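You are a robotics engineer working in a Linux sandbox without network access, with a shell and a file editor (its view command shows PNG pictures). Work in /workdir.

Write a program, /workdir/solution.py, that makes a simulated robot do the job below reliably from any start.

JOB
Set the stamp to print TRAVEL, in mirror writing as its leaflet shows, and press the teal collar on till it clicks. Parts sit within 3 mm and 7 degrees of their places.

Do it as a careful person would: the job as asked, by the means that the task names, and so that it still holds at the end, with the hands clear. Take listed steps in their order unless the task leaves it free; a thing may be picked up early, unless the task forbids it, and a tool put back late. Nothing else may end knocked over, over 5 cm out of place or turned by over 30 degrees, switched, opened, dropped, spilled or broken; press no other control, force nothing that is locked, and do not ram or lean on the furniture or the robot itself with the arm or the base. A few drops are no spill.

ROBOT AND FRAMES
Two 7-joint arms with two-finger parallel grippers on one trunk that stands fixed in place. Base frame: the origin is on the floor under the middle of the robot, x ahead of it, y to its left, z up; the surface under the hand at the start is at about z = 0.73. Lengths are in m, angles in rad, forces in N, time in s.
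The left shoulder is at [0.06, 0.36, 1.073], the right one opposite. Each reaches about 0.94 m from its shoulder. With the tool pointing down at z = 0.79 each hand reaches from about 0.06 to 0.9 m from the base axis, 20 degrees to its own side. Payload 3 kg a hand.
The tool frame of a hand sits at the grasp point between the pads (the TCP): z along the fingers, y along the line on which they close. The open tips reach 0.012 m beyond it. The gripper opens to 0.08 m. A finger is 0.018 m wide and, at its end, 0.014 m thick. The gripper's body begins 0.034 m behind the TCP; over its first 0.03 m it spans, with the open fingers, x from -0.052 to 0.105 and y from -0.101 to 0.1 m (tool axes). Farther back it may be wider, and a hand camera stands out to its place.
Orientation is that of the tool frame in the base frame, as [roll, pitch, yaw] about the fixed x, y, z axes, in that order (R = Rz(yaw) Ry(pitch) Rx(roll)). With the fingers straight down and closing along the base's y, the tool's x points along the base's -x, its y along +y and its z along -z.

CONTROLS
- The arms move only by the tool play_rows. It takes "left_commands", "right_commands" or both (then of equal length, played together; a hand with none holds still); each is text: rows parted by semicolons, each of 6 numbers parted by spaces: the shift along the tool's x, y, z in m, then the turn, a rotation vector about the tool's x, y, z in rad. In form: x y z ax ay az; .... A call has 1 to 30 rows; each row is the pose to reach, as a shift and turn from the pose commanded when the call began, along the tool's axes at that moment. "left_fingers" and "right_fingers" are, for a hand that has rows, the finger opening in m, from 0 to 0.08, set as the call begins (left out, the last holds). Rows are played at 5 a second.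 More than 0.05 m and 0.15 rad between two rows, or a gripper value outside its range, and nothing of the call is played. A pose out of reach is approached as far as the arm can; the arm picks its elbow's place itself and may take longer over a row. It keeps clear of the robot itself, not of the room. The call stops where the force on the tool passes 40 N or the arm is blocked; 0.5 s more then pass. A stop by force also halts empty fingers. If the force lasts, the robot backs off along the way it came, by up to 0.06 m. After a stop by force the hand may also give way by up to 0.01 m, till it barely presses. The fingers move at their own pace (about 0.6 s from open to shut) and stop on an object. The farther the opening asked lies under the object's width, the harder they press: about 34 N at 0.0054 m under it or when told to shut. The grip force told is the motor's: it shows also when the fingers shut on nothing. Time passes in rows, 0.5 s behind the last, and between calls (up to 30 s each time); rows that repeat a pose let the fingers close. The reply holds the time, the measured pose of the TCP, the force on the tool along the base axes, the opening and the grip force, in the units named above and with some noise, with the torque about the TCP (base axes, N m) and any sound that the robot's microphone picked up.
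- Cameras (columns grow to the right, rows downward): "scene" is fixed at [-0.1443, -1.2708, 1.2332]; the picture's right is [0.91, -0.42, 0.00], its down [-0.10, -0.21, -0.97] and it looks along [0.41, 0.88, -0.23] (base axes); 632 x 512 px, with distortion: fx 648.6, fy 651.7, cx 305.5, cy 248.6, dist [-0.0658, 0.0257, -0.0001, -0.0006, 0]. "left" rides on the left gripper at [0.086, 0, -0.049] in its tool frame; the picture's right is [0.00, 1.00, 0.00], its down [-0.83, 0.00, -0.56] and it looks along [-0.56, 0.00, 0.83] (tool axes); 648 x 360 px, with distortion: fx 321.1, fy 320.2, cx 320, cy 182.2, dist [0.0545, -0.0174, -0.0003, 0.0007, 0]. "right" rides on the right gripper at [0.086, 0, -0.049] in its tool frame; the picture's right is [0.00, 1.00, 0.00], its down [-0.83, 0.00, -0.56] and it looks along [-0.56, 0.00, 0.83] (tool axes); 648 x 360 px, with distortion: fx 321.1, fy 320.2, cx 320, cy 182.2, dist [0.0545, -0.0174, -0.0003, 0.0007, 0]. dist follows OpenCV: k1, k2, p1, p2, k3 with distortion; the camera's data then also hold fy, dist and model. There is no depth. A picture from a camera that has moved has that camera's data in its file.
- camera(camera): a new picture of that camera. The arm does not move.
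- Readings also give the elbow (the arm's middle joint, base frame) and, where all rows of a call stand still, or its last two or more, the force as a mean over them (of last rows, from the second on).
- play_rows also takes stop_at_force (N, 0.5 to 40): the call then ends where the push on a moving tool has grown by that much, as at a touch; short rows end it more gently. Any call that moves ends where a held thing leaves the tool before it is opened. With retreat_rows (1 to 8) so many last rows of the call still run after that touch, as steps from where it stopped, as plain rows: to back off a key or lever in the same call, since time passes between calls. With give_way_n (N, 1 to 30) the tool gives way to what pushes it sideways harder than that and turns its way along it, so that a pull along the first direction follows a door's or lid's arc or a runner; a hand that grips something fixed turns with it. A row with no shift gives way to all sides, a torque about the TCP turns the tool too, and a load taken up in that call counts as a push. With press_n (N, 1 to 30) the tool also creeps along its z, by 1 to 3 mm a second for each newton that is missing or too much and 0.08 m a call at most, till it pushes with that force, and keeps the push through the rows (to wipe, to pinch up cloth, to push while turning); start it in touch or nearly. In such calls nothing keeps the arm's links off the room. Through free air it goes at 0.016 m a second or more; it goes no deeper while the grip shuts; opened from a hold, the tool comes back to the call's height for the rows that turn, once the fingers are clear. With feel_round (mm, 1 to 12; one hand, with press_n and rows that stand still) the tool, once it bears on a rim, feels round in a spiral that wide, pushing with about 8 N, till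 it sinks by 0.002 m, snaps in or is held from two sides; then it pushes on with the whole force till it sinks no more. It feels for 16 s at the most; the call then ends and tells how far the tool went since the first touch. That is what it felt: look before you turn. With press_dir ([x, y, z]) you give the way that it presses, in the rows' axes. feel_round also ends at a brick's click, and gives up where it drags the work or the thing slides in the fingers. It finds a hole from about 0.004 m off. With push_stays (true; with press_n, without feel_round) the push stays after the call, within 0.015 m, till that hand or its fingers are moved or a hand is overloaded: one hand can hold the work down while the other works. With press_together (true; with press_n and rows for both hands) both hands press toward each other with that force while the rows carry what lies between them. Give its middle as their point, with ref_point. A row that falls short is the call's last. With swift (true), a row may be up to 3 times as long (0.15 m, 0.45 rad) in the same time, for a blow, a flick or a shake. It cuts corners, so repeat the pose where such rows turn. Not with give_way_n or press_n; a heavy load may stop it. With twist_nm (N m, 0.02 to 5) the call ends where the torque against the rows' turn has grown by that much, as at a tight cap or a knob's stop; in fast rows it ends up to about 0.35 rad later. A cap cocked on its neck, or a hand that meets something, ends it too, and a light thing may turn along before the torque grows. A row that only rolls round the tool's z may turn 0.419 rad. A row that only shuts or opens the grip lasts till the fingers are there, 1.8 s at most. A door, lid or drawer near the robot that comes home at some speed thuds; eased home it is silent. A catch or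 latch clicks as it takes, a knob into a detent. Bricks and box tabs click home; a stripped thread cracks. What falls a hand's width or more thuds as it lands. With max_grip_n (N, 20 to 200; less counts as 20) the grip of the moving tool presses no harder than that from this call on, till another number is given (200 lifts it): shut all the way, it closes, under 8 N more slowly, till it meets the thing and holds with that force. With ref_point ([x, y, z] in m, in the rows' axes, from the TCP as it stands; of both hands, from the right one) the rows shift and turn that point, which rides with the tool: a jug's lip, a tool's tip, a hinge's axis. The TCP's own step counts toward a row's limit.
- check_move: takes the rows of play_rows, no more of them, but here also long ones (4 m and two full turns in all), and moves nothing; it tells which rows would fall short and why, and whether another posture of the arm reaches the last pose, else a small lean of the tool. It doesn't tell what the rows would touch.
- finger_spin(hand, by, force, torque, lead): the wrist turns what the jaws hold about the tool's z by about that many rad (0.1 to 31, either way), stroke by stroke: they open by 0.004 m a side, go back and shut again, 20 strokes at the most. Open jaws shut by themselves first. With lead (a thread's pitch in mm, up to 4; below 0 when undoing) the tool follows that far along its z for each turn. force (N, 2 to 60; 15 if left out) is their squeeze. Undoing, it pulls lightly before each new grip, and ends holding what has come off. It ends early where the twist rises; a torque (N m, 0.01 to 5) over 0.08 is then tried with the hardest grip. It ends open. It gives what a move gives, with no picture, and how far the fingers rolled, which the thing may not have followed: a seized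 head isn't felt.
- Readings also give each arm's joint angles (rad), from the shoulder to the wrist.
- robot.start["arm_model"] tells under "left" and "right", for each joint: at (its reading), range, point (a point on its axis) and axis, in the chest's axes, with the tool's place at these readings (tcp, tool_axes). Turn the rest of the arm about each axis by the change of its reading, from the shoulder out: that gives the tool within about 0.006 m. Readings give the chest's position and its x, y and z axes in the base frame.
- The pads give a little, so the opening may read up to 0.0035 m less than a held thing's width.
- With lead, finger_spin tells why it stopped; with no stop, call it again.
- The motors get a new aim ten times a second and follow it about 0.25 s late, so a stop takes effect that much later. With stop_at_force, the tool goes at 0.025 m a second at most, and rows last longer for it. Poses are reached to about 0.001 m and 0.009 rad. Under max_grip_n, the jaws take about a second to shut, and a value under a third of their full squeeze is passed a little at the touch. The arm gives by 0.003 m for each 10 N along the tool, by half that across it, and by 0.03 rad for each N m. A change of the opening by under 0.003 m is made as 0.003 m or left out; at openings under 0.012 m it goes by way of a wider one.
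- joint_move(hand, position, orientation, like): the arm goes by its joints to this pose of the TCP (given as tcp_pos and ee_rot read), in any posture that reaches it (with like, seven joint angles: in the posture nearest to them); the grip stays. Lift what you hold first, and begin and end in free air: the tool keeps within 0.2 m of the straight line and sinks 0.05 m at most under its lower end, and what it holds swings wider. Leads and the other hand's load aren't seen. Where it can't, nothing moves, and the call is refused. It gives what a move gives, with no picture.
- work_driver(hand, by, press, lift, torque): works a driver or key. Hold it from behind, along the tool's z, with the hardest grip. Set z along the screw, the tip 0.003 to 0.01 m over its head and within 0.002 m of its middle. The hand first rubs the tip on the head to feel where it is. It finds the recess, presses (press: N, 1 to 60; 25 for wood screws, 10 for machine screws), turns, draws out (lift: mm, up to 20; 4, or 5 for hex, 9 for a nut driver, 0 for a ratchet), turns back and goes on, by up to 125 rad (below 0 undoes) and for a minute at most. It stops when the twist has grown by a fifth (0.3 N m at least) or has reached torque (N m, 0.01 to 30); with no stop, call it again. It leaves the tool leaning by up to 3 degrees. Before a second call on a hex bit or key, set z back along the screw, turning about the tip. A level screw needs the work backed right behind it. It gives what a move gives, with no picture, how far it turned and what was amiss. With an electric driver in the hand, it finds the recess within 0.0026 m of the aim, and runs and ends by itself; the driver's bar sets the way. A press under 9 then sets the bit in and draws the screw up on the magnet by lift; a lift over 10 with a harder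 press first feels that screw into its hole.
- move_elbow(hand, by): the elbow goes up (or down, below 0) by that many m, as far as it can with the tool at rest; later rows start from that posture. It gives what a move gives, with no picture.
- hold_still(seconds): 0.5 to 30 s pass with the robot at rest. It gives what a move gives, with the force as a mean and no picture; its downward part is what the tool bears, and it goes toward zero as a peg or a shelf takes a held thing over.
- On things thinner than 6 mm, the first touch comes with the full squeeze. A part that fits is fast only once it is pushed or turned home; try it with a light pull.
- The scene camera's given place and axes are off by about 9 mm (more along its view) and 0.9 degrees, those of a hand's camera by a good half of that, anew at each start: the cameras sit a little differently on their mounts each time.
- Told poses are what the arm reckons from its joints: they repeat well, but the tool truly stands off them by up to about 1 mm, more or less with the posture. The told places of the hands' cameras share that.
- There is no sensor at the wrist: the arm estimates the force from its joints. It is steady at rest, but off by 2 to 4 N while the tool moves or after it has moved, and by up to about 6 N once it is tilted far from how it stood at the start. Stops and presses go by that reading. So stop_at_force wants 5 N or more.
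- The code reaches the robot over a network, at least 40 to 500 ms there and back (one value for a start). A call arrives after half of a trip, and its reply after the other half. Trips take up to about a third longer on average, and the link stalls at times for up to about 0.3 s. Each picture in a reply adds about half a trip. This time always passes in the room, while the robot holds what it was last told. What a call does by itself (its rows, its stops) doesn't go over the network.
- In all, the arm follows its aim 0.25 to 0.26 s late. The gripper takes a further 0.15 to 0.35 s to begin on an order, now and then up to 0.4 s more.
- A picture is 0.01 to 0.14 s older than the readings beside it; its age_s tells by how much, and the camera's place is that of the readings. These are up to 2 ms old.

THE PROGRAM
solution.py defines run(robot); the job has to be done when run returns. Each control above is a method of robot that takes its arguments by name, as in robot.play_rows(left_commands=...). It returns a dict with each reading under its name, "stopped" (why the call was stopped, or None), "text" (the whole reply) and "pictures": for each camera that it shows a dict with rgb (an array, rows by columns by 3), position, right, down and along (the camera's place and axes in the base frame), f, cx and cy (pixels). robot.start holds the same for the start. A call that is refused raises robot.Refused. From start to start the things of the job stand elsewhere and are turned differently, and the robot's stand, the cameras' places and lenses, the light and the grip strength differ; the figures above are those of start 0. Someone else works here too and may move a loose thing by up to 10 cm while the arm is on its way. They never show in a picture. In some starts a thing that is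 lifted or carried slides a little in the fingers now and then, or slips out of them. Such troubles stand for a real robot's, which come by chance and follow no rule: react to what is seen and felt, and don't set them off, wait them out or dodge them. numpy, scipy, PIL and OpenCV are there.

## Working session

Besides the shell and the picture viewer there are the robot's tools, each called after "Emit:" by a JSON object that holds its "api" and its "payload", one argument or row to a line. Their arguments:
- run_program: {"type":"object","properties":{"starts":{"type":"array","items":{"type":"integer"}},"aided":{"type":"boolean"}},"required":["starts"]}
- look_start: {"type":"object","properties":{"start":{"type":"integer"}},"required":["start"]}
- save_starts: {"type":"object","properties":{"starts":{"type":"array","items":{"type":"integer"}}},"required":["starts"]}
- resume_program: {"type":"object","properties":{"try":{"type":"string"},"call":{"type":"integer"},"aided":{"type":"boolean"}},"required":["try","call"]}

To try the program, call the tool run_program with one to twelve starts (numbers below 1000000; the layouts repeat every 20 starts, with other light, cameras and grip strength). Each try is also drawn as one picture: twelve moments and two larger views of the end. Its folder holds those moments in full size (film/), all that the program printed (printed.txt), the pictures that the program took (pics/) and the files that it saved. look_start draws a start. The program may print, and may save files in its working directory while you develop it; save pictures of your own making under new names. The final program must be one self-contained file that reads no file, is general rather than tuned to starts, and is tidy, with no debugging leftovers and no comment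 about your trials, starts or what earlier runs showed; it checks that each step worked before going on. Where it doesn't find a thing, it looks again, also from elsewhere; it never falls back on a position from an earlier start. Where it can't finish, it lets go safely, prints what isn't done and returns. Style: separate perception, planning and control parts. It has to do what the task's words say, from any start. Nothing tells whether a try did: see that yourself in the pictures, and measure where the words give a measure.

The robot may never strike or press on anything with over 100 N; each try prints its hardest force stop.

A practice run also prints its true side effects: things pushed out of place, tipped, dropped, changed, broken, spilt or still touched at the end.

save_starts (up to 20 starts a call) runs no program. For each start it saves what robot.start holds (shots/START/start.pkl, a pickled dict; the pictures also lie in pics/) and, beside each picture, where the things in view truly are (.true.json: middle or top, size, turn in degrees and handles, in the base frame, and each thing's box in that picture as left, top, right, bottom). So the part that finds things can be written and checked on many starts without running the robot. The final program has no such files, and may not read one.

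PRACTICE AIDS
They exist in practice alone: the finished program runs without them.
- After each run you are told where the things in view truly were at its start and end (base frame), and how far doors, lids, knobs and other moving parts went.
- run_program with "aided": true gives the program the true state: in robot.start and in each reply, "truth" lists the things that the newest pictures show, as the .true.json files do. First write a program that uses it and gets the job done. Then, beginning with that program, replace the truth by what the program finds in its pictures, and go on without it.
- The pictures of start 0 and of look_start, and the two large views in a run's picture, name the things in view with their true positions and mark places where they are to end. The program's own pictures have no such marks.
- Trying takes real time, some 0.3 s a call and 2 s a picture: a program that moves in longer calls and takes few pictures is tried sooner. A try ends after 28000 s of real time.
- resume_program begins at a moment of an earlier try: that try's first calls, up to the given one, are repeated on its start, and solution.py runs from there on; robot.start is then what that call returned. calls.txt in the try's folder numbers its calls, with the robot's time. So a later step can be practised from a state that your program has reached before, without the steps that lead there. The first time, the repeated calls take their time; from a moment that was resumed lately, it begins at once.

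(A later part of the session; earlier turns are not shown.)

```bash
cd /workdir && cat dev/off.py && cat dev/e3.py && cat dev/trk.py && cat tmp/grid.py && cat tmp/summ.py
```

```text
import sys,pickle,json,glob,os,time
sys.path.insert(0,'/workdir')
import build
open('/workdir/tmp/lib.py','w').write(build.source())
sys.path.insert(0,'/workdir/tmp')
from lib import *
import lib
np.set_printoptions(precision=2,suppress=True,linewidth=200)
def nominal(hand):
    a=np.array([-0.562,0,0.827]);a/=np.linalg.norm(a);r=np.array([0,1.,0])
    return pose({'left':(0.0863,-0.0004,-0.0489),'right':(0.0848,-0.0024,-0.0493)}[hand],np.c_[r,np.cross(a,r),a])
def truth_bodies(truth):
    B={}
    for t in truth:
        n=t['name'];c=t['centre'];P=upright(c[0],c[1],t['foot_top_z'][0],t['yaw']*DEG)
        if n=='type holder':B['holder']=Body('holder',HOLDER,P)
        elif n=='locking collar':B['collar']=Body('collar',COLLAR,P)
        elif n.startswith('letter'):l=n[7].upper();B[l]=Body(l,BLOCKS[l],P)
    return B
def overlay(view,bodies,scale=3,reach=0.8,crop=None,gain=1.3,others=()):
    im=cv2.resize(np.clip(view.colours[:,:,::-1]*gain,0,255).astype('u1'),None,fx=scale,fy=scale,interpolation=cv2.INTER_CUBIC)
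    for b in bodies:
        m=Matches(view,b,[o for o in [*bodies,*others] if o is not b],reach*MM)
        if not len(m.weights):continue
        px=view.project(carry(b.pose,m.local));ms=m.misses()
        for p,w,e in zip(px,m.weights,ms):
            q=tuple(np.round(((p+.5)*scale-.5)).astype(int))
            cv2.circle(im,q,1,(0,255,0) if w>.3 and abs(e)<1 else (255,0,255),-1)
    if crop is not None:
        c=view.project(np.array(crop[0]))*scale;x0=int(np.clip(c[0]-crop[1]/2,0,im.shape[1]-crop[1]));y0=int(np.clip(c[1]-crop[2]/2,0,im.shape[0]-crop[2]))
        im=im[y0:y0+crop[2],x0:x0+crop[1]]
    return im[::-1,::-1].copy()
def tile(ims,cols,out):
    ims=list(ims)
    H=max(i.shape[0] for i in ims);W=max(i.shape[1] for i in ims)
    ims=[cv2.copyMakeBorder(i,0,H-i.shape[0],0,W-i.shape[1],0) for i in ims]
    while len(ims)%cols: ims.append(np.zeros_like(ims[0]))
    cv2.imwrite(out,np.vstack([np.hstack(ims[i:i+cols]) for i in range(0,len(ims),cols)]))
import pickle
DOWN = np.diag([-1., 1, -1, 1])
def tool_pose(x, y, z, yaw): return upright(x, y, z, yaw) @ DOWN
LOG = []
class A:
    def __init__(s, robot, hand):
        s.robot, s.hand, s.eye = robot, hand, Eye()
        s.note(robot.start); s.aim = s.pose; s.yaw = 0.
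    def note(s, r):
        s.r = r
        s.pose = pose(r[s.hand + '_tcp_pos'], Rotation.from_euler('xyz', r[s.hand + '_ee_rot']).as_matrix())
        s.w = r[s.hand + '_grip_width']; s.F = np.array(r[s.hand + '_ft_force'])
    def play(s, poses, fingers=None, tag='', **kw):
        for i in range(0, len(poses), 30):
            ch = poses[i:i + 30]
            a = {s.hand + '_commands': ';'.join(' '.join('%.5f' % v for v in to_twist(inverse(s.aim) @ p)) for p in ch)}
            if fingers is not None: a[s.hand + '_fingers'] = fingers
            s.note(s.robot.play_rows(**a, **kw)); s.aim = ch[-1]
            if tag or s.r['stopped']:
                print(' ', tag, 'err', (to_twist(inverse(s.aim) @ s.pose) * 1000).round(1), 'z %.4f' % s.pose[2, 3], 'F', s.F, 'w', s.w, s.r[s.hand + '_gripper_force'], s.r['stopped'], [l for l in s.r['text'].split('\n') if not l.startswith(('left', 'right', 'chest', 'time_s', 'stops so'))])
            if s.r['stopped']: s.aim = s.pose; return False
        return True
    def line(s, T, step=0.03, **kw):
        d = to_twist(inverse(s.aim) @ T); n = max(1, int(math.ceil(max(np.linalg.norm(d[:3]) / step, np.linalg.norm(d[3:]) / .12))))
        return s.play([s.aim @ from_twist(d * (i + 1) / n) for i in range(n)], **kw)
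    def unw(s, T):
        side = 1 if s.hand == 'left' else -1
        az = math.atan2(T[1, 3] - side * .36, T[0, 3] - .06); mid = az - side * 0.785
        return mid + wrap(yaw_of(T @ DOWN) - mid), abs(wrap(yaw_of(T @ DOWN) - mid))
    def go(s, T, **kw):
        y0, y1 = s.unw(s.aim)[0], s.unw(T)[0]
        n = max(1, int(math.ceil(max(np.linalg.norm(T[:3, 3] - s.aim[:3, 3]) / .04, abs(y1 - y0) / .13))))
        ps = [tool_pose(*(s.aim[:3, 3] + (T[:3, 3] - s.aim[:3, 3]) * (i + 1) / n), y0 + (y1 - y0) * (i + 1) / n) for i in range(n)]
        return s.play(ps[:-1] + [T], **kw)
    def settle(s, T, tol=0.3, rtol=0.004):
        hist = []
        for k in range(10):
            e = to_twist(inverse(s.pose) @ T); hist.append((round(float(np.abs(e[:2]).max() * 1000), 1), round(e[5] * 1000)))
            if np.abs(e[:2]).max() < tol * MM and abs(e[5]) < rtol: break
            s.play([s.aim @ from_twist(e * 0.6)])
        print('  settle', hist)
    def view(s):
        r = s.robot.camera(camera=s.hand); p = r['pictures'][s.hand]
        LOG.append((s.hand, p, s.pose, s.w, r.get('truth')))
        return View(p, s.eye, s.pose, s.w)
def bodies_of(truth):
    B = {}
    for t in truth:
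        n = t['name']; c = t['centre']; P = upright(c[0], c[1], t['foot_top_z'][0], t['yaw'] * DEG)
        if n == 'type holder': B['holder'] = Body('holder', HOLDER, P)
        elif n == 'locking collar': B['collar'] = Body('collar', COLLAR, P)
        elif n.startswith('letter'): l = n[7].upper(); B[l] = Body(l, BLOCKS[l], P)
    return B
UP = lambda T, d: pose((0, 0, d)) @ T
TRUEW = dict(T=16.9, R=16.4, A=17.9, V=17.7, E=15.3, L=15.0)
def printq(q): print('  fit', [(round(float(a), 2), b) for a, b in q])
def show(tag, T): print(' ', tag, (to_twist(T) * 1000).round(2))
def run(robot):
    np.set_printoptions(suppress=True, linewidth=200)
    try: go(robot)
    finally: pickle.dump(LOG, open('log.pkl', 'wb'))
def go(robot):
    B = bodies_of(robot.start['truth']); H = B['holder']
    R, L = A(robot, 'right'), A(robot, 'left')
    L.go(tool_pose(.3, .5, 1.05, 0))
    a = R; vs = []
    for yaw, z in ((-60, .86), (0, .83), (0, .95), (60, .83), (130, .85)):
        a.go(tool_pose(*H.pose[:2, 3], z, yaw * DEG)); vs.append(a.view())
    B['holder'] = H = bodies_of(LOG[-1][4])['holder']; printq(fit(list(B.values()), vs, eye=a.eye, reaches=(10, 8, 6, 4, 3, 2, 1, .6, .6))); show('eye', a.eye.correction)
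    face = 51.05; placed = []
    for letter in WORD:
        print('==', letter); b = B[letter]; w = TRUEW[letter]
        off = -(max(0, 18 - w) / 2 + 1.0)
        x = face - w / 2
        opts = [pose((off * MM, 0, 0.024)) @ turn((0, 0, f)) @ DOWN for f in (0, math.pi)]
        G = min(opts, key=lambda G: max(a.unw(b.pose @ G)[1], a.unw(H.pose @ G)[1]))
        a.go(UP(a.aim, 0.83 - a.aim[2, 3])); a.go(UP(b.pose @ G, .07), fingers=0.034)
        printq(fit([b], [a.view()], others=[o for o in B.values() if o is not b], reaches=(5, 3, 1.5, .8, .6)))
        b.pose = upright(*b.pose[:2, 3], TABLE_Z, yaw_of(b.pose))
        a.line(b.pose @ G, step=.015); a.settle(b.pose @ G, .5, .01)
        a.play([a.aim], fingers=0., tag='grip'); a.view()
        g = inverse(a.pose) @ b.pose; g[1, 3] = 0; g[:3, :3] = inverse(G)[:3, :3]
        a.line(UP(a.aim, .06))
        slot = lambda x, z: H.pose @ pose((x * MM, 0, z * MM))
        gap = 3.0 if letter != 'L' else 1.4
        a.go(UP(slot(x - 35, 46) @ inverse(g), 0.01)); a.line(slot(x - 35, 46) @ inverse(g))
        v = a.view()
        held = b.moved(a.pose @ g, np.array([3 * MM, .5 * MM, 3 * MM, .01, .1, .01]))
        h0 = H.pose
        printq(fit([held, H, *placed], [v])); show('held', inverse(a.pose @ g) @ held.pose); show('holder', inverse(h0) @ H.pose)
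        for p in placed: show(p.name, inverse(H.pose) @ p.pose)
        H.pose = upright(*H.pose[:3, 3], yaw_of(H.pose))
        g[:3, 3] = (inverse(a.pose) @ held.pose)[:3, 3]
        T = lambda x, z: slot(x, z) @ inverse(g)
        a.line(T(x - gap, 46)); a.settle(T(x - gap, 46), .5, .01)
        a.line(UP(a.aim, -.0245), step=.006, tag='over', stop_at_force=8); a.settle(T(x - gap, 21.5))
        a.view()
        ok = a.line(UP(a.aim, -.0092), step=.0012, tag='in', stop_at_force=7)
        show('off', inverse(T(x - gap, 12.3)) @ a.pose)
        if letter != 'L': a.line(T(x + 0.3, 12.3), step=.001, tag='slide')
        a.play([a.aim], fingers=0.03)
        a.line(UP(a.aim, .07))
        b.pose = slot(x, POCKET_FLOOR); placed.append(b)
        printq(fit([H, *placed], [a.view()]))
        for p in placed: show(p.name, inverse(H.pose) @ p.pose)
        face = x - w / 2
    print('== collar'); c = B['collar']
    opts = [pose((0, 0, 0.0135)) @ turn((0, 0, f)) @ DOWN for f in (0, math.pi)]
    G = min(opts, key=lambda G: a.unw(c.pose @ G)[1])
    a.go(UP(c.pose @ G, .08), fingers=0.06)
    printq(fit([c], [a.view()], reaches=(5, 3, 1.5, .8, .6)))
    c.pose = upright(*c.pose[:2, 3], TABLE_Z, yaw_of(c.pose))
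    a.line(c.pose @ G, step=.01); a.settle(c.pose @ G, .5, .01)
    a.play([a.aim], fingers=0., tag='grip'); a.view()
    g = inverse(a.pose) @ c.pose; g[1, 3] = 0; g[:3, :3] = inverse(G)[:3, :3]
    a.line(UP(a.aim, .07), tag='lift')
    if a.unw(H.pose @ G)[1] > math.pi / 2: g = g @ turn((0, 0, math.pi))
    a.go(UP(slot(0, 48) @ inverse(g) @ pose((0, .055, 0)), 0.02)); a.line(UP(a.aim, -.02))
    held = c.moved(a.pose @ g, np.array([3 * MM, .5 * MM, 3 * MM, .01, .05, .01])); h0 = H.pose
    printq(fit([held, H, *placed], [a.view()])); show('held', inverse(a.pose @ g) @ held.pose); show('holder', inverse(h0) @ H.pose)
    H.pose = upright(*H.pose[:3, 3], yaw_of(H.pose))
    g = inverse(a.pose) @ held.pose
    T = lambda x, z: slot(x, z) @ inverse(g)
    a.line(T(0.5, 48)); a.line(T(0.5, 40), step=.004); a.settle(T(0.5, 40)); a.view()
    a.line(UP(a.aim, -.0115), step=.0012, tag='over', stop_at_force=7); a.settle(T(0, 28.5), .25, .003); a.view()
    for k in range(16):
        a.line(UP(a.aim, -.001), tag='press %.1f' % ((inverse(H.pose) @ a.pose @ g)[2, 3] * 1000))
        if abs(a.F[2]) > 28: break
    a.view()
    a.line(UP(a.aim, .006), tag='relax')
    a.play([a.aim], fingers=0.056); a.line(UP(a.aim, .08))
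    c.pose = slot(0, 20); c.play = np.array([.002, .002, .005, .05, .05, .05])
    printq(fit([c, H, *placed], [a.view()]))
    for p in [c, *placed]: show(p.name, inverse(H.pose) @ p.pose)
import pickle,sys
L=pickle.load(open(sys.argv[1]+'/log.pkl','rb'))
last={}
for i,e in enumerate(L):
    for t in e[4] or []:
        k=(t['centre'],t['yaw'],t['tilt'])
        if t['name'] in last and last[t['name']]!=k and 'hub' not in t['name']: print(i,t['name'],k)
        last[t['name']]=k
import sys,cv2,numpy as np
# grid.py out cols scale files...
out,cols,sc=sys.argv[1],int(sys.argv[2]),float(sys.argv[3])
ims=[]
for f in sys.argv[4:]:
    a=cv2.imread(f)
    if 'scene' not in f and a.shape[:2]==(360,648): a=a[::-1,::-1]
    a=cv2.resize(a,None,fx=sc,fy=sc,interpolation=cv2.INTER_CUBIC if sc>1 else cv2.INTER_AREA).copy()
    cv2.putText(a,f.split('/')[-1][:-4],(3,14),0,.5,(0,255,255),1)
    ims.append(a)
H=max(i.shape[0] for i in ims);W=max(i.shape[1] for i in ims)
ims=[cv2.copyMakeBorder(i,0,H-i.shape[0],0,W-i.shape[1],0) for i in ims]
while len(ims)%cols: ims.append(np.zeros_like(ims[0]))
cv2.imwrite(out,np.vstack([np.hstack(ims[i:i+cols]) for i in range(0,len(ims),cols)]))
import json,pickle,glob
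for s in range(20):
    st=pickle.load(open(f'shots/{s}/start.pkl','rb'))
    th={}
    for c in ['scene','left','right']:
        for t in json.load(open(f'shots/{s}/pics/000_{c}.true.json'))['things']:
            th.setdefault(t['name'],t).setdefault('cams',[]).append(c[0])
    print('==',s,st['left_tcp_pos'],st['left_ee_rot'],st['right_tcp_pos'],st['right_ee_rot'],st['chest position'])
    for n in sorted(th):
        t=th[n]
        print('   ',n,t['centre'],t['size'],t['yaw'],t['tilt'],t['foot_top_z'],''.join(t['cams']),{k:v for k,v in t.items() if k not in('name','centre','size','yaw','tilt','foot_top_z','box','cams')} or '')
```

View /workdir/start0/pics/000_scene.png

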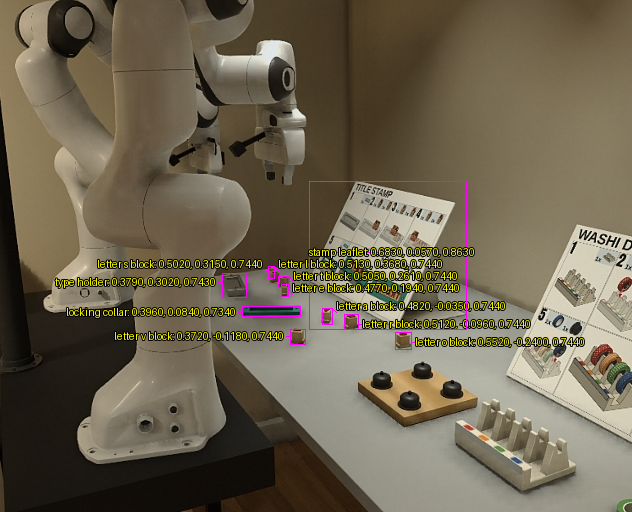

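```bash
cd /workdir && python3 tmp/summ.py | cut -c1-170 | head -90; ls runs/002_start0 runs/002_start0/pics; cat runs/005_start15/printed.txt | cut -c1-250
```

```text
== 0 [0.3809, 0.5114, 0.993] [-3.142, 0.0, 3.141] [0.4078, 0.0466, 1.053] [3.138, -0.003, 3.138] [-0.0002, 0.0001, 1.0728]
    letter a block [0.482, -0.035, 0.744] [0.018, 0.028, 0.028] 141.0 0 [0.73, 0.758] slr 
    letter e block [0.477, 0.194, 0.744] [0.015, 0.028, 0.028] -22.0 0 [0.73, 0.758] slr 
    letter l block [0.513, 0.368, 0.744] [0.015, 0.028, 0.028] 157.0 0 [0.73, 0.758] slr 
    letter o block [0.552, -0.24, 0.744] [0.018, 0.028, 0.028] -96.0 0 [0.73, 0.758] slr 
    letter r block [0.512, -0.096, 0.744] [0.016, 0.028, 0.028] -90.0 0 [0.73, 0.758] slr 
    letter s block [0.502, 0.315, 0.744] [0.016, 0.028, 0.028] -85.0 0 [0.73, 0.758] slr 
    letter t block [0.505, 0.261, 0.744] [0.017, 0.028, 0.028] -155.0 0 [0.73, 0.758] slr 
    letter v block [0.372, -0.118, 0.744] [0.018, 0.028, 0.028] 53.0 0 [0.73, 0.758] slr 
    locking collar [0.396, 0.084, 0.734] [0.136, 0.046, 0.009] -27.0 0 [0.73, 0.739] slr 
    stamp leaflet [0.683, 0.057, 0.863] [0.42, 0.193, 0.265] -89.0 0 [0.73, 0.995] slr 
    type holder [0.379, 0.302, 0.743] [0.136, 0.048, 0.027] 78.0 0 [0.73, 0.757] slr 
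== 1 [0.566, 0.3843, 1.059] [-3.142, 0.0, -3.138] [0.5638, -0.0977, 0.999] [-3.141, 0.0, -3.14] [-0.0001, 0.0, 1.0731]
    letter a block [0.279, 0.048, 0.744] [0.018, 0.028, 0.028] -107.0 0 [0.73, 0.758] slr 
    letter e block [0.45, 0.072, 0.744] [0.015, 0.028, 0.028] -10.0 0 [0.73, 0.758] slr 
    letter l block [0.414, 0.267, 0.744] [0.015, 0.028, 0.028] 97.0 0 [0.73, 0.758] slr 
    letter o block [0.552, -0.24, 0.744] [0.018, 0.028, 0.028] -96.0 0 [0.73, 0.758] slr 
    letter r block [0.62, -0.061, 0.744] [0.016, 0.028, 0.028] -176.0 0 [0.73, 0.758] slr 
    letter s block [0.502, 0.315, 0.744] [0.016, 0.028, 0.028] -85.0 0 [0.73, 0.758] slr 
    letter t block [0.484, 0.148, 0.744] [0.017, 0.028, 0.028] 173.0 0 [0.73, 0.758] slr 
    letter v block [0.611, 0.002, 0.744] [0.018, 0.028, 0.028] -7.0 0 [0.73, 0.758] slr 
    locking collar [0.365, -0.228, 0.734] [0.136, 0.046, 0.009] -154.0 0 [0.73, 0.739] slr 
    stamp leaflet [0.757, -0.032, 0.863] [0.42, 0.193, 0.265] -86.0 0 [0.73, 0.995] slr 
    tape hub [0.484, -0.403, 0.757] [0.038, 0.038, 0.03] -90.0 0 [0.743, 0.772] ssllrr 
    type holder [0.361, 0.008, 0.743] [0.136, 0.048, 0.027] 69.0 0 [0.73, 0.757] slr 
== 2 [0.5015, 0.4251, 1.036] [-3.141, 0.0, 3.142] [0.4793, -0.071, 1.0409] [3.142, -0.002, -3.14] [0.0, -0.0, 1.0728]
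    hub block [0.442, -0.345, 0.739] [0.144, 0.144, 0.018] -90.0 0 [0.73, 0.748] slr 
    letter a block [0.618, 0.102, 0.744] [0.018, 0.028, 0.028] -57.0 0 [0.73, 0.758] slr 
    letter e block [0.504, 0.076, 0.744] [0.015, 0.028, 0.028] 44.0 0 [0.73, 0.758] slr 
    letter l block [0.383, 0.249, 0.744] [0.015, 0.028, 0.028] 105.0 0 [0.73, 0.758] slr 
    letter o block [0.552, -0.14, 0.744] [0.018, 0.028, 0.028] -96.0 0 [0.73, 0.758] slr 
    letter r block [0.397, 0.121, 0.744] [0.016, 0.028, 0.028] 2.0 0 [0.73, 0.758] slr 
    letter s block [0.502, 0.415, 0.744] [0.016, 0.028, 0.028] -85.0 0 [0.73, 0.758] slr 
    letter t block [0.697, 0.346, 0.744] [0.017, 0.028, 0.028] 154.0 0 [0.73, 0.758] slr 
    letter v block [0.282, 0.016, 0.744] [0.018, 0.028, 0.028] 132.0 0 [0.73, 0.758] slr 
    locking collar [0.418, -0.13, 0.734] [0.136, 0.046, 0.009] -82.0 0 [0.73, 0.739] slr 
    stamp leaflet [0.757, 0.094, 0.863] [0.42, 0.193, 0.265] -88.0 0 [0.73, 0.995] slr 
    tape hub [0.484, -0.303, 0.757] [0.038, 0.038, 0.03] -90.0 0 [0.743, 0.772] ssslllrrr 
    type holder [0.509, 0.192, 0.743] [0.136, 0.048, 0.027] 44.0 0 [0.73, 0.757] slr 
== 3 [0.4884, 0.1635, 1.0254] [3.141, 0.0, -3.14] [0.578, -0.274, 1.0679] [3.141, 0.0, -3.141] [0.0001, 0.0, 1.073]
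    hub block [0.492, -0.545, 0.739] [0.144, 0.144, 0.018] -90.0 0 [0.73, 0.748] slr 
    letter a block [0.55, -0.119, 0.744] [0.018, 0.028, 0.028] -45.0 0 [0.73, 0.758] slr 
    letter e block [0.349, 0.096, 0.744] [0.015, 0.028, 0.028] 142.0 0 [0.73, 0.758] slr 
    letter l block [0.535, 0.104, 0.744] [0.015, 0.028, 0.028] 36.0 0 [0.73, 0.758] slr 
    letter o block [0.602, -0.34, 0.744] [0.018, 0.028, 0.028] -96.0 0 [0.73, 0.758] slr 
    letter r block [0.645, -0.229, 0.744] [0.016, 0.028, 0.028] 146.0 0 [0.73, 0.758] slr 
    letter s block [0.552, 0.215, 0.744] [0.016, 0.028, 0.028] -85.0 0 [0.73, 0.758] slr 
    letter t block [0.468, 0.114, 0.744] [0.017, 0.028, 0.028] -99.0 0 [0.73, 0.758] slr 
    letter v block [0.327, -0.31, 0.744] [0.018, 0.028, 0.028] 86.0 0 [0.73, 0.758] slr 
    locking collar [0.395, -0.192, 0.734] [0.136, 0.046, 0.009] -29.0 0 [0.73, 0.739] slr 
    stamp leaflet [0.78, 0.047, 0.863] [0.42, 0.193, 0.265] -104.0 0 [0.73, 0.995] slr 
    tape hub [0.534, -0.503, 0.757] [0.038, 0.038, 0.03] -90.0 0 [0.743, 0.772] ssslllrrr 
    type holder [0.508, -0.035, 0.743] [0.136, 0.048, 0.027] 156.0 0 [0.73, 0.757] slr 
== 4 [0.4301, 0.3957, 1.0464] [-3.142, 0.0, -3.14] [0.5732, -0.0393, 1.0176] [-3.141, 0.0, -3.142] [-0.0, 0.0001, 1.0732]
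    letter a block [0.595, -0.034, 0.744] [0.018, 0.028, 0.028] -83.0 0 [0.73, 0.758] slr 
    letter e block [0.572, 0.299, 0.744] [0.015, 0.028, 0.028] 49.0 0 [0.73, 0.758] slr 
    letter l block [0.466, -0.004, 0.744] [0.015, 0.028, 0.028] -77.0 0 [0.73, 0.758] slr 
    letter o block [0.552, -0.24, 0.744] [0.018, 0.028, 0.028] -96.0 0 [0.73, 0.758] slr 
    letter r block [0.44, 0.098, 0.744] [0.016, 0.028, 0.028] 68.0 0 [0.73, 0.758] slr 
    letter s block [0.502, 0.315, 0.744] [0.016, 0.028, 0.028] -85.0 0 [0.73, 0.758] slr 
    letter t block [0.349, 0.028, 0.744] [0.017, 0.028, 0.028] -55.0 0 [0.73, 0.758] slr 
    letter v block [0.584, 0.092, 0.744] [0.018, 0.028, 0.028] 129.0 0 [0.73, 0.758] slr 
    locking collar [0.425, -0.2, 0.734] [0.136, 0.046, 0.009] -7.0 0 [0.73, 0.739] slr 
    stamp leaflet [0.747, 0.09, 0.863] [0.42, 0.193, 0.265] -96.0 0 [0.73, 0.995] slr 
    type holder [0.503, 0.173, 0.743] [0.136, 0.048, 0.027] 4.0 0 [0.73, 0.757] slr 
== 5 [0.5259, 0.4191, 1.0224] [-3.141, 0.002, 3.14] [0.6657, -0.1332, 0.9858] [-3.142, 0.0, 3.14] [-0.0002, -0.0, 1.0731]
    letter a block [0.568, 0.027, 0.744] [0.018, 0.028, 0.028] -31.0 0 [0.73, 0.758] slr 
    letter e block [0.606, 0.319, 0.744] [0.015, 0.028, 0.028] -171.0 0 [0.73, 0.758] slr 
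    letter l block [0.458, 0.27, 0.744] [0.015, 0.028, 0.028] 114.0 0 [0.73, 0.758] slr 
    letter o block [0.552, -0.24, 0.744] [0.018, 0.028, 0.028] -96.0 0 [0.73, 0.758] slr 
    letter r block [0.551, 0.147, 0.744] [0.016, 0.028, 0.028] -117.0 0 [0.73, 0.758] slr 
    letter s block [0.502, 0.315, 0.744] [0.016, 0.028, 0.028] -85.0 0 [0.73, 0.758] slr 
    letter t block [0.678, 0.286, 0.744] [0.017, 0.028, 0.028] -75.0 0 [0.73, 0.758] slr 
    letter v block [0.565, -0.068, 0.744] [0.018, 0.028, 0.028] -175.0 0 [0.73, 0.758] slr 
    locking collar [0.372, -0.201, 0.734] [0.136, 0.046, 0.009] -179.0 0 [0.73, 0.739] slr 
    stamp leaflet [0.776, 0.011, 0.863] [0.42, 0.193, 0.265] -94.0 0 [0.73, 0.995] slr 
    tape hub [0.484, -0.403, 0.757] [0.038, 0.038, 0.03] -90.0 0 [0.743, 0.772] slr 
    type holder [0.417, 0.039, 0.743] [0.136, 0.048, 0.027] -63.0 0 [0.73, 0.757] slr 
== 6 [0.4227, 0.3413, 0.9885] [-3.141, 0.0, -3.141] [0.4058, -0.0596, 1.0632] [-3.142, 0.0, 3.142] [-0.0002, -0.0001, 1.073]
    letter a block [0.591, 0.258, 0.744] [0.018, 0.028, 0.028] -113.0 0 [0.73, 0.758] slr 
    letter e block [0.595, -0.188, 0.744] [0.015, 0.028, 0.028] 168.0 0 [0.73, 0.758] slr 
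    letter l block [0.469, 0.003, 0.744] [0.015, 0.028, 0.028] -129.0 0 [0.73, 0.758] slr 
    letter o block [0.552, -0.29, 0.744] [0.018, 0.028, 0.028] -96.0 0 [0.73, 0.758] slr 
    letter r block [0.433, -0.072, 0.744] [0.016, 0.028, 0.028] -29.0 0 [0.73, 0.758] slr 
    letter s block [0.502, 0.265, 0.744] [0.016, 0.028, 0.028] -85.0 0 [0.73, 0.758] slr 
    letter t block [0.561, 0.178, 0.744] [0.017, 0.028, 0.028] -17.0 0 [0.73, 0.758] slr 
    letter v block [0.521, 0.019, 0.744] [0.018, 0.028, 0.028] -23.0 0 [0.73, 0.758] slr 
    locking collar [0.456, -0.181, 0.734] [0.136, 0.046, 0.009] 83.0 0 [0.73, 0.739] slr 
    stamp leaflet [0.739, -0.012, 0.863] [0.42, 0.193, 0.265] -85.0 0 [0.73, 0.995] slr 
    type holder [0.471, 0.124, 0.743] [0.136, 0.048, 0.027] -54.0 0 [0.73, 0.757] slr 
runs/002_start0:
calls.txt
film
film.png
log.pkl
pics
printed.txt
solution.py

runs/002_start0/pics:
000_left.json
000_left.png
000_right.json
000_right.png
000_scene.json
000_scene.png
004_left.json
004_left.png
006_left.json
006_left.png
009_left.json
009_left.png
011_left.json
011_left.png
014_left.json
014_left.png
016_left.json
016_left.png
019_left.json
019_left.png
021_left.json
021_left.png
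024_left.json
024_left.png
028_right.json
028_right.png
030_right.json
030_right.png
033_right.json
033_right.png
035_right.json
035_right.png
037_right.json
037_right.png
040_right.json
040_right.png
043_right.json
043_right.png
046_right.json
046_right.png
048_right.json
048_right.png
051_right.json
051_right.png
053_right.json
053_right.png
  fit [(0.8, 2123), (0.96, 779), (0.92, 446), (0.97, 266), (0.97, 761), (0.94, 248), (0.95, 258), (0.98, 1006), (0.96, 181), (0.93, 169)]
  eye [ 3.1   2.92 -2.24 -5.23 -0.06  3.11]
== T
  fit [(0.95, 177)]
  settle [(0.3, -3)]
  grip err [ 0.   0.   0.2 -5.6 -2.   3.1] z 0.7538 F [-0.4  2.6  0.3] w 0.0212 45.2 None []
  fit [(0.83, 110), (0.77, 283)]
  held [ 0.89  0.79  0.32 -8.3  13.77 -1.36]
  holder [ 0.06  0.21 -0.14  0.37 -0.53 -0.32]
  settle [(0.1, 3)]
  over err [ 1.   0.2 -0.  -1.6  0.  -3.6] z 0.7748 F [ 0.4  1.2 -1. ] w 0.0212 44.8 None []
  settle [(1.0, 4), (0.7, 3), (0.3, -6), (0.3, -6), (0.7, 3), (0.2, 2)]
  in err [ 0.3  0.3 -0.1 -1.5  2.4  1. ] z 0.7657 F [-0.8  0.8 -0.9] w 0.0212 45.0 None []
  off [ 0.14  0.44 -0.13 -1.59  0.   -1.56]
  slide err [ 0.7  0.  -0.1 -1.6  2.  -1.6] z 0.7657 F [-0.1 -0.2 -1.3] w 0.0212 45.4 None []
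  fit [(0.66, 256), (0.71, 179)]
  T [42.8  -0.3  11.95 -0.55 -0.29 -2.02]
== R
  fit [(0.96, 191)]
  settle [(0.3, 2)]
  grip err [-0.1  0.3 -0.1  0.4  4.  -1.7] z 0.7541 F [ 0.   1.2 -0.6] w 0.0212 44.5 None []
  fit [(0.98, 107), (0.78, 237), (0.69, 163)]
  held [-0.68 -0.14 -0.44 -0.37  0.42 -0.4 ]
  holder [-21.03  -0.46   0.08  -0.09  -0.05  -4.32]
  T [63.02 -0.5  11.75 -0.76  0.69 -4.37]
  settle [(0.8, 1), (0.3, 1)]
  over err [-0.1 -0.5  0.5 -2.4 -0.  -0.5] z 0.7751 F [0.6 1.9 1. ] w 0.0212 45.1 None []
  settle [(0.4, 0), (0.2, 0)]
  in err [-0.1  0.3  0.3  3.   2.  -1.4] z 0.7665 F [ 0.6  1.5 -0.5] w 0.0212 44.5 None []
  off [ 0.21  0.65  0.    3.59  2.   -0.91]
  slide err [ 0.1  0.1 -0.2  3.6 -0.  -0.9] z 0.7667 F [ 0.9  1.2 -1. ] w 0.0212 45.3 None []
  fit [(0.65, 372), (0.36, 181), (0.65, 191)]
  T [ 62.23  -0.81  11.41  -0.44   1.09 -50.93]
  R [25.25 -0.31 11.4   0.02  0.15  9.74]
== A
  fit [(0.95, 182)]
  settle [(0.4, -6)]
  grip err [ 0.  -0.   0.1 -1.6 -2.  -1.2] z 0.7539 F [ 0.   1.8 -0.7] w 0.0212 45.4 None []
  fit [(0.88, 107), (0.59, 229), (0.71, 21), (0.0, 0)]
  held [-0.12  0.32 -1.99  2.46 -0.12 -1.79]
  holder [-0.03 -0.12 -0.04  0.07 -0.25  5.18]
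  T [ 59.38  -1.21  11.44  -0.54   1.33 -96.54]
  R [25.29 -0.32 11.43 -0.05  0.4   4.56]
  settle [(0.6, 1), (0.3, 1)]
  over err [ 0.2  0.5  0.2  2.5 -3.2 -1. ] z 0.7775 F [ 0.7  0.9 -0.7] w 0.0209 44.7 None []
  settle [(0.4, 1), (0.4, 1), (0.5, 1), (0.5, 0), (0.5, 1), (0.5, 1), (0.8, 2), (0.9, 2), (0.5, 1), (0.5, 1)]
  in err [ 0.3  0.1 -0.1 -5.1  3.  -4.6] z 0.7681 F [-0.1  1.5 -0.5] w 0.0209 44.8 None []
  off [ 0.3   0.13  0.08 -3.59 -0.    0.35]
  slide err [ 0.4 -0.   0.3 -3.6 -0.   0.3] z 0.7679 F [ 1.9  1.4 -1.3] w 0.0209 45.8 None []
  fit [(0.51, 323), (0.91, 151), (0.59, 138), (0.53, 133)]
  T [63.65 -0.29 11.84 -0.61  0.92 -2.41]
  R [26.9   0.05 11.75 -0.2  -0.08 10.14]
  A [ 9.29 -0.68 11.99 -0.61 -0.27 20.03]
== V
  fit [(0.95, 185)]
  settle [(0.5, -2), (0.5, -2), (0.9, -2), (0.3, -2)]
  grip err [-0.3 -0.3 -0.1  0.5 -1.4 -1.5] z 0.7541 F [ 0.1  2.4 -1.7] w 0.0212 45.2 None []
  fit [(0.96, 113), (0.55, 265), (0.0, 0), (0.58, 62), (0.5, 105)]
  held [  0.72   0.08   0.05  -1.25 -17.57  -0.69]
  holder [-2.46  0.11 -0.03 -0.13  0.27  8.85]
  T [ 66.1   -0.99  11.89  -0.47   0.66 -11.26]
  R [29.12 -0.79 11.84 -0.08 -0.31 31.94]
  A [11.83 -1.03 12.07 -0.54 -0.54 -8.86]
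  settle [(0.8, -4), (0.2, 7)]
  over err [-0.7  0.4  0.5  2.5  3.2 -2.9] z 0.7749 F [ 1.   1.9 -0.2] w 0.0212 44.7 None []
  settle [(0.8, 5), (0.3, -4)]
  in err [-0.1 -0.1  0.7  1.3  4.4  3.1] z 0.7657 F [ 1.1  1.7 -0.6] w 0.0212 45.2 None []
  off [ 0.26 -0.18  0.33 -0.6   2.    3.85]
  slide err [-0.1  0.2  0.  -0.6  2.   3.8] z 0.7660 F [ 0.4  0.9 -0.1] w 0.0212 45.4 None []
  fit [(0.46, 338), (0.94, 36), (0.72, 153), (0.74, 97), (0.64, 157)]
  T [ 65.36  -1.2   11.72  -0.41   0.89 -21.42]
  R [29.18 -0.75 11.75  0.01 -0.05 -1.91]
  A [11.86 -0.94 11.98 -0.59 -0.32 -7.61]
  V [-9.41 -0.55 11.61 -0.12 -0.15  2.25]
== E
  fit [(0.97, 192)]
  settle [(0.6, 2), (0.8, 2), (0.7, 2), (0.1, -6)]
  grip err [-0.3 -0.3  0.6 -2.3 -1.6  2. ] z 0.7540 F [-0.9  2.1 -1.9] w 0.0212 44.8 None []
  fit [(0.98, 125), (0.46, 218), (0.0, 0), (0.0, 0), (0.54, 39), (0.49, 131)]
  held [-0.66 -0.29 -0.14  0.27 -8.99 -0.67]
  holder [ 1.53  0.31  0.04 -0.02  0.02  5.77]
  T [ 63.82  -1.88  11.68  -0.39   0.87 -27.19]
  R [27.65 -1.22 11.71  0.03 -0.07 -7.68]
  A [ 10.21  -1.47  12.    -0.57  -0.34 -27.23]
  V [-10.89  -0.92  11.66  -0.11  -0.13  -9.43]
  settle [(0.5, 0), (0.3, 0)]
  over err [ 0.1  0.1  0.2 -0.2 -3.2  2.6] z 0.7756 F [-0.4  1.5 -1.1] w 0.0212 45.6 None []
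  settle [(0.4, -2), (0.5, -2), (0.5, -2), (0.8, 5), (0.7, 7), (0.4, -2), (0.4, -2), (0.4, -2), (0.3, 0)]
  in err [ 0.5  0.1 -8.1 -0.2  2.   4.5] z 0.7744 F [-1.4  1.  -0.5] w 0.0212 45.3 stopped in row 5 (right hand): the force on the tool changed by as much as was asked; the commanded pose now lies on the row's line, as far along as the tool got ["sto
  off [-0.01 -0.13 -8.09 -0.41  5.    2.4 ]
  slide err [ -3.    0.4  -8.    0.6 -10.   -4.6] z 0.7743 F [-0.8 -2.2 16.1] w 0.0212 44.9 None []
  fit [(0.53, 280), (0.0, 0), (0.8, 140), (0.69, 89), (0.55, 115), (0.28, 140)]
  T [ 67.56  -1.54  11.61  -0.53   1.07 -24.08]
  R [31.14 -0.92 11.73 -0.1  -0.1  -3.19]
  A [13.84 -1.11 11.97 -0.9  -0.1  -6.07]
  V [-7.19 -0.78 11.64 -0.34  0.09  2.09]
  E [-21.42   0.67  11.66   0.17  -0.01  40.74]
== L
  fit [(0.99, 159)]
  settle [(0.5, 4), (0.6, 4), (0.4, 4)]
  grip err [-0.2 -0.4  0.3  2.3  1.4 -9. ] z 0.7539 F [ 0.1  1.8 -2.4] w 0.0212 44.7 None []
  fit [(0.71, 85), (0.54, 82), (0.0, 0), (0.0, 0), (0.0, 0), (0.35, 17), (0.0, 0)]
  held [ 0.24  0.23  0.18  2.49  6.69 -2.21]
  holder [ 1.96 -0.18 -0.   -0.08 -0.02 17.61]
  T [ 65.56  -2.52  11.61  -0.45   1.09 -41.69]
  R [ 29.16  -1.26  11.73  -0.03  -0.08 -20.8 ]
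  A [ 11.86  -1.14  11.97  -0.83  -0.07 -23.68]
  V [-10.69  -1.12  11.64  -0.27   0.11  18.34]
  E [-23.37   1.26  11.66   0.25   0.01  23.13]
  settle [(0.5, 5)]
  over err [ 1.   0.6 -5.5 -3.6 -2.  -3.7] z 0.7806 F [-0.7  1.3  1.5] w 0.0212 45.2 stopped in row 5 (right hand): the force on the tool changed by as much as was asked; the commanded pose now lies on the row's line, as far along as the tool got ["s
   err [  8.6  -2.9 -16.8  14.7  20.2   4. ] z 0.7773 F [-0.7  2.1  0.2] w 0.0212 45.4 stopped in row 1 (right hand): the force on the tool passed its limit at 40 N (the readings are from after the stop); the commanded pose is now the measured one ['
  settle [(1.0, 4), (0.9, 4), (0.9, 6), (1.1, -4), (2.3, -4), (2.5, -4), (2.4, 1), (2.1, 1), (1.9, -1), (1.7, -1)]
  in err [  1.   -0.2 -12.   -0.5   1.4   1.6] z 0.7775 F [ 0.5  1.7 -0.3] w 0.0212 44.5 stopped in row 4 (right hand): the force on the tool changed by as much as was asked; the commanded pose now lies on the row's line, as far along as the tool got
  off [  0.79  -0.04 -11.55  -1.59  -2.     1.31]
  fit [(0.53, 284), (0.88, 152), (0.68, 131), (0.62, 100), (0.53, 75), (0.28, 109), (0.21, 117)]
  T [ 67.54  -1.14  11.77  -0.57   0.67 -14.57]
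  R [30.54 -0.32 11.82 -0.02 -0.53 -7.17]
  A [12.62 -0.61 12.08 -1.05 -0.52 -7.83]
  V [ -6.37  -0.96  11.73  -0.47  -0.34 -32.69]
  E [-20.51   0.37  11.73   0.29  -0.43  11.89]
  L [-36.5   -2.66  11.76   0.02  -0.38  18.32]
== collar
  fit [(0.95, 503)]
  settle [(0.3, 7)]
  grip err [ 0.2  0.4  0.7  1.6 -4.  -0. ] z 0.7428 F [ 1.2  2.4 -1.4] w 0.0446 45.3 None []
  lift err [-0.4  0.1  0.3  1.6 -3.  -2. ] z 0.8132 F [ 0.3  1.7 -1.7] w 0.0446 45.1 None []
  fit [(0.82, 421), (0.27, 107), (0.0, 0), (0.0, 0), (0.89, 56), (0.61, 72), (0.03, 86), (0.0, 106)]
  held [-0.07  0.39 -0.63 -0.69 12.21 -2.37]
  holder [ -0.32   0.13   0.02  -0.     0.04 -14.86]
   err [  1.9  -5.1 -16.7  21.    8.2  -1.1] z 0.7854 F [ 0.4  1.8 -1.1] w 0.045 45.0 stopped in row 1 (right hand): the force on the tool passed its limit at 47 N (the readings are from after the stop); the commanded pose is now the measured one ['s
  settle [(1.8, 5), (1.5, 3), (1.3, 3), (1.1, -3), (0.9, -4), (0.8, -1), (1.0, 1), (0.8, 1), (0.8, 1), (0.3, -1)]
  over err [ 0.2  0.1 -4.4  3.1 -5.1 -0.3] z 0.7745 F [-0.4  0.1 -0.3] w 0.045 44.8 stopped in row 10 (right hand): the force on the tool changed by as much as was asked; the commanded pose now lies on the row's line, as far along as the tool got ["s
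  settle [(0.6, 1), (0.4, 1), (0.2, 3)]
  press 31.2 err [ 0.3 -0.2 -4.2 -4.3  3.1 -2.8] z 0.7745 F [-1.2 -2.4 11. ] w 0.045 44.9 None []
  press 31.2 err [ 0.8 -0.3 -5.2 -4.4  3.1 -4.8] z 0.7745 F [-1.4 -3.  13.9] w 0.045 45.1 None []
  press 31.2 err [ 0.4 -0.5 -6.2 -4.4  2.1 -5.8] z 0.7745 F [-0.7 -1.1 16. ] w 0.045 44.6 None []
  press 31.2 err [ 0.9 -0.4 -7.1 -4.3  4.1 -2.8] z 0.7744 F [-1.7 -1.6 19. ] w 0.045 44.8 None []
  press 31.1 err [ 0.8 -0.5 -8.1 -4.4  4.1 -4.8] z 0.7744 F [-1.5 -2.  21.3] w 0.045 45.0 None []
  press 31.1 err [ 0.7 -0.7 -9.1 -4.4  6.1 -5.8] z 0.7744 F [-2.1 -2.8 24.2] w 0.045 44.7 None []
  press 31.1 err [  0.6  -0.8 -10.   -4.4   8.1  -7.8] z 0.7743 F [-2.5 -3.5 26.8] w 0.045 44.8 None []
  press 31.0 err [  0.6  -1.  -11.   -2.4   8.1  -8.8] z 0.7743 F [-2.8 -4.1 29.6] w 0.045 44.9 None []
  relax err [ 0.3 -1.  -4.8 -4.4  9.1 -5.8] z 0.7741 F [-1.4  0.1 12.6] w 0.045 44.8 None []
  fit [(0.54, 333), (0.0, 0), (0.09, 100), (0.69, 100), (0.63, 94), (0.97, 71), (0.17, 93), (0.18, 109)]
  collar [-1.24  0.36 26.77 16.87 52.42 18.62]
  T [  67.75   -0.37   11.73   -0.69    0.98 -192.93]
  R [30.37 -0.13 11.84 -0.   -0.2  52.97]
  A [12.64 -0.88 12.08 -0.98 -0.17 34.58]
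  V [-5.52 -0.26 11.73 -0.48 -0.03  6.99]
  E [ -19.32   -1.69   11.71    0.29   -0.01 -178.04]
  L [ -39.28   -1.86   11.75   -0.04   -0.01 -107.7 ]
```

```bash
cd /workdir && python3 tmp/grid.py tmp/a.png 3 1 runs/002_start0/pics/0{04,06,09,11,14,16,19,21,24}_left.png && ls runs/005_start15/pics/*.png | wc -l && cat runs/005_start15/calls.txt | head -30 | cut -c1-200
```

```text
45
1 2.4 s play_rows
2 4.9 s play_rows
3 5.1 s camera
4 7.8 s play_rows
5 8.0 s camera
6 9.4 s play_rows
7 9.6 s camera
8 12.2 s play_rows
9 12.4 s camera
10 15.2 s play_rows
11 15.5 s camera
12 17.7 s play_rows
13 20.5 s play_rows
14 20.7 s camera
15 22.6 s play_rows
16 23.9 s play_rows
17 24.1 s camera
18 25.7 s play_rows
19 29.8 s play_rows
20 30.7 s play_rows
21 31.0 s camera
22 32.2 s play_rows
23 34.0 s play_rows
24 34.9 s play_rows
25 35.8 s play_rows
26 36.7 s play_rows
27 37.6 s play_rows
28 38.6 s play_rows
29 38.8 s camera
30 41.2 s play_rows
```

View /workdir/tmp/a.png

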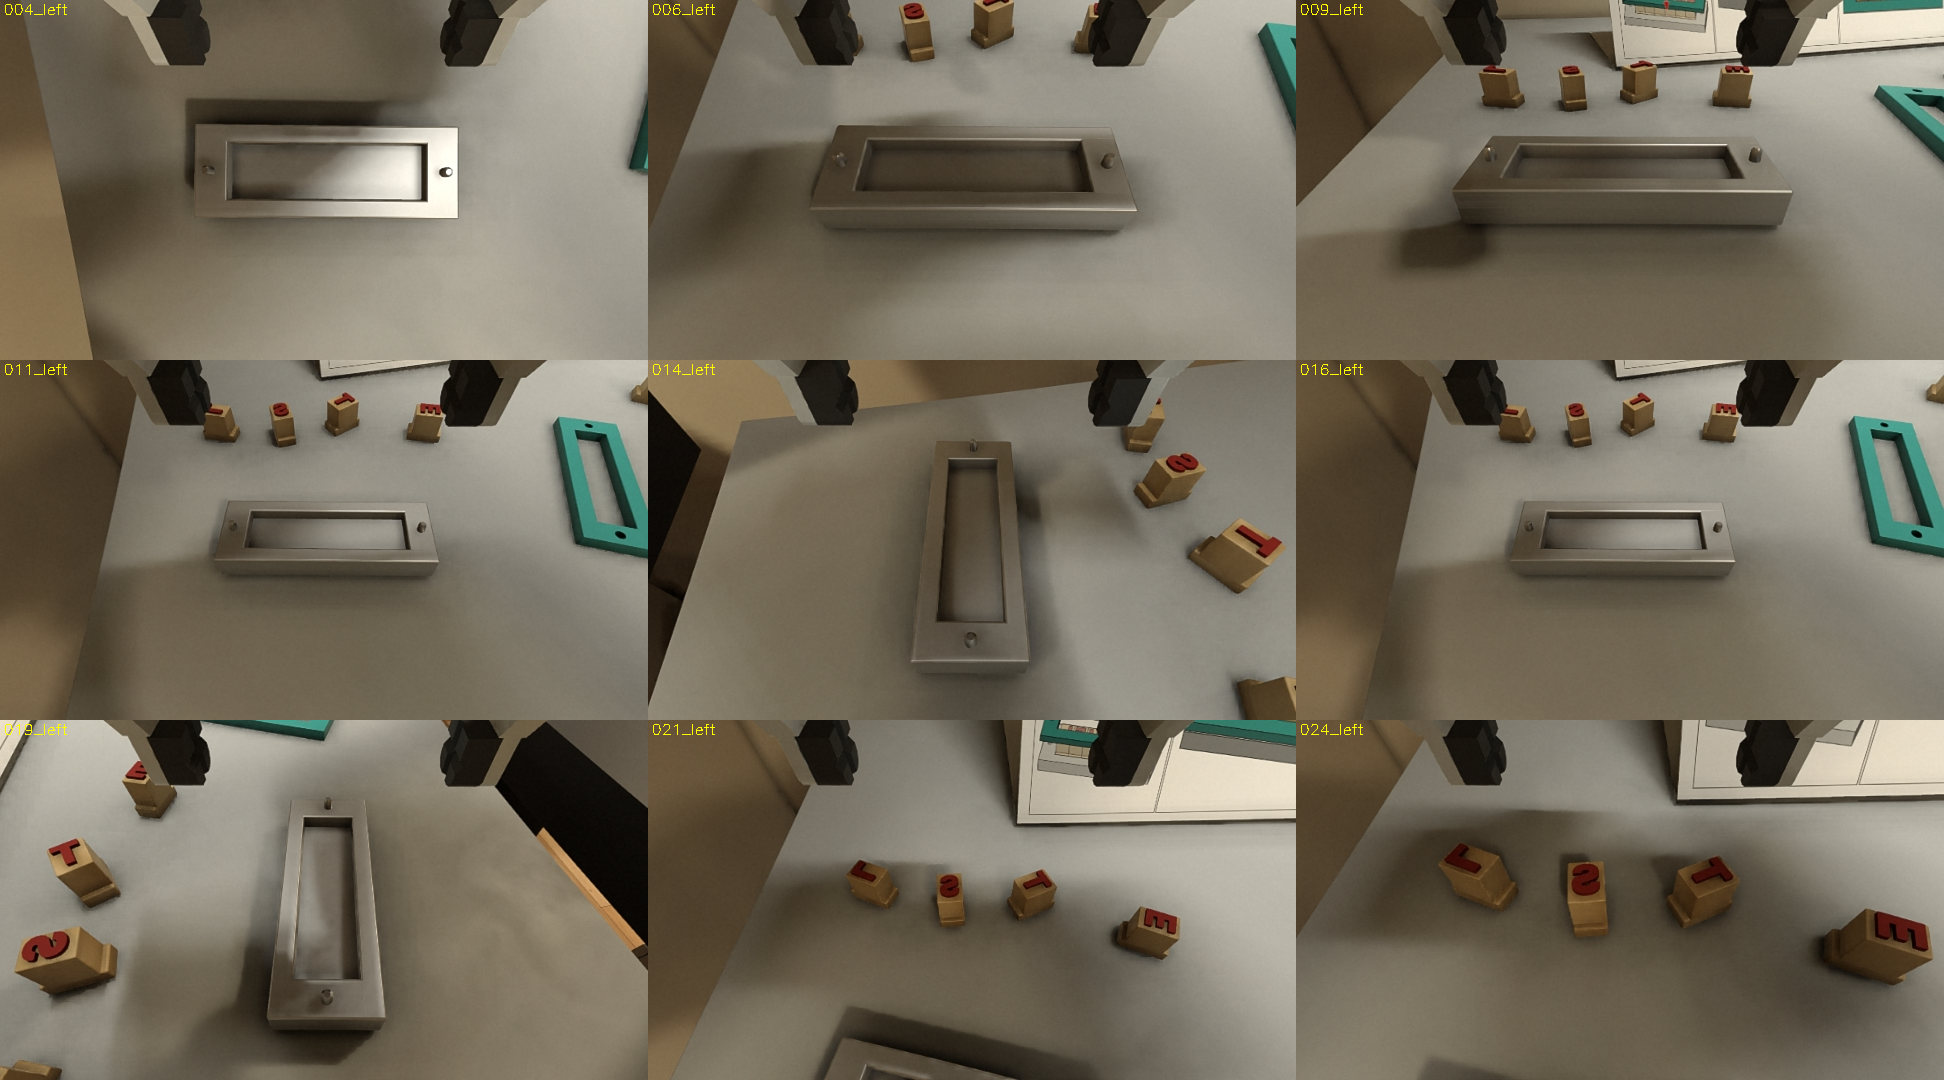

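```bash
cd /workdir && python3 tmp/grid.py tmp/a.png 3 1 runs/002_start0/pics/0{28,30,33,35,37,40,43,46,48,51,53}_right.png shots/3/pics/000_right.png
```

```text
(no output)
```

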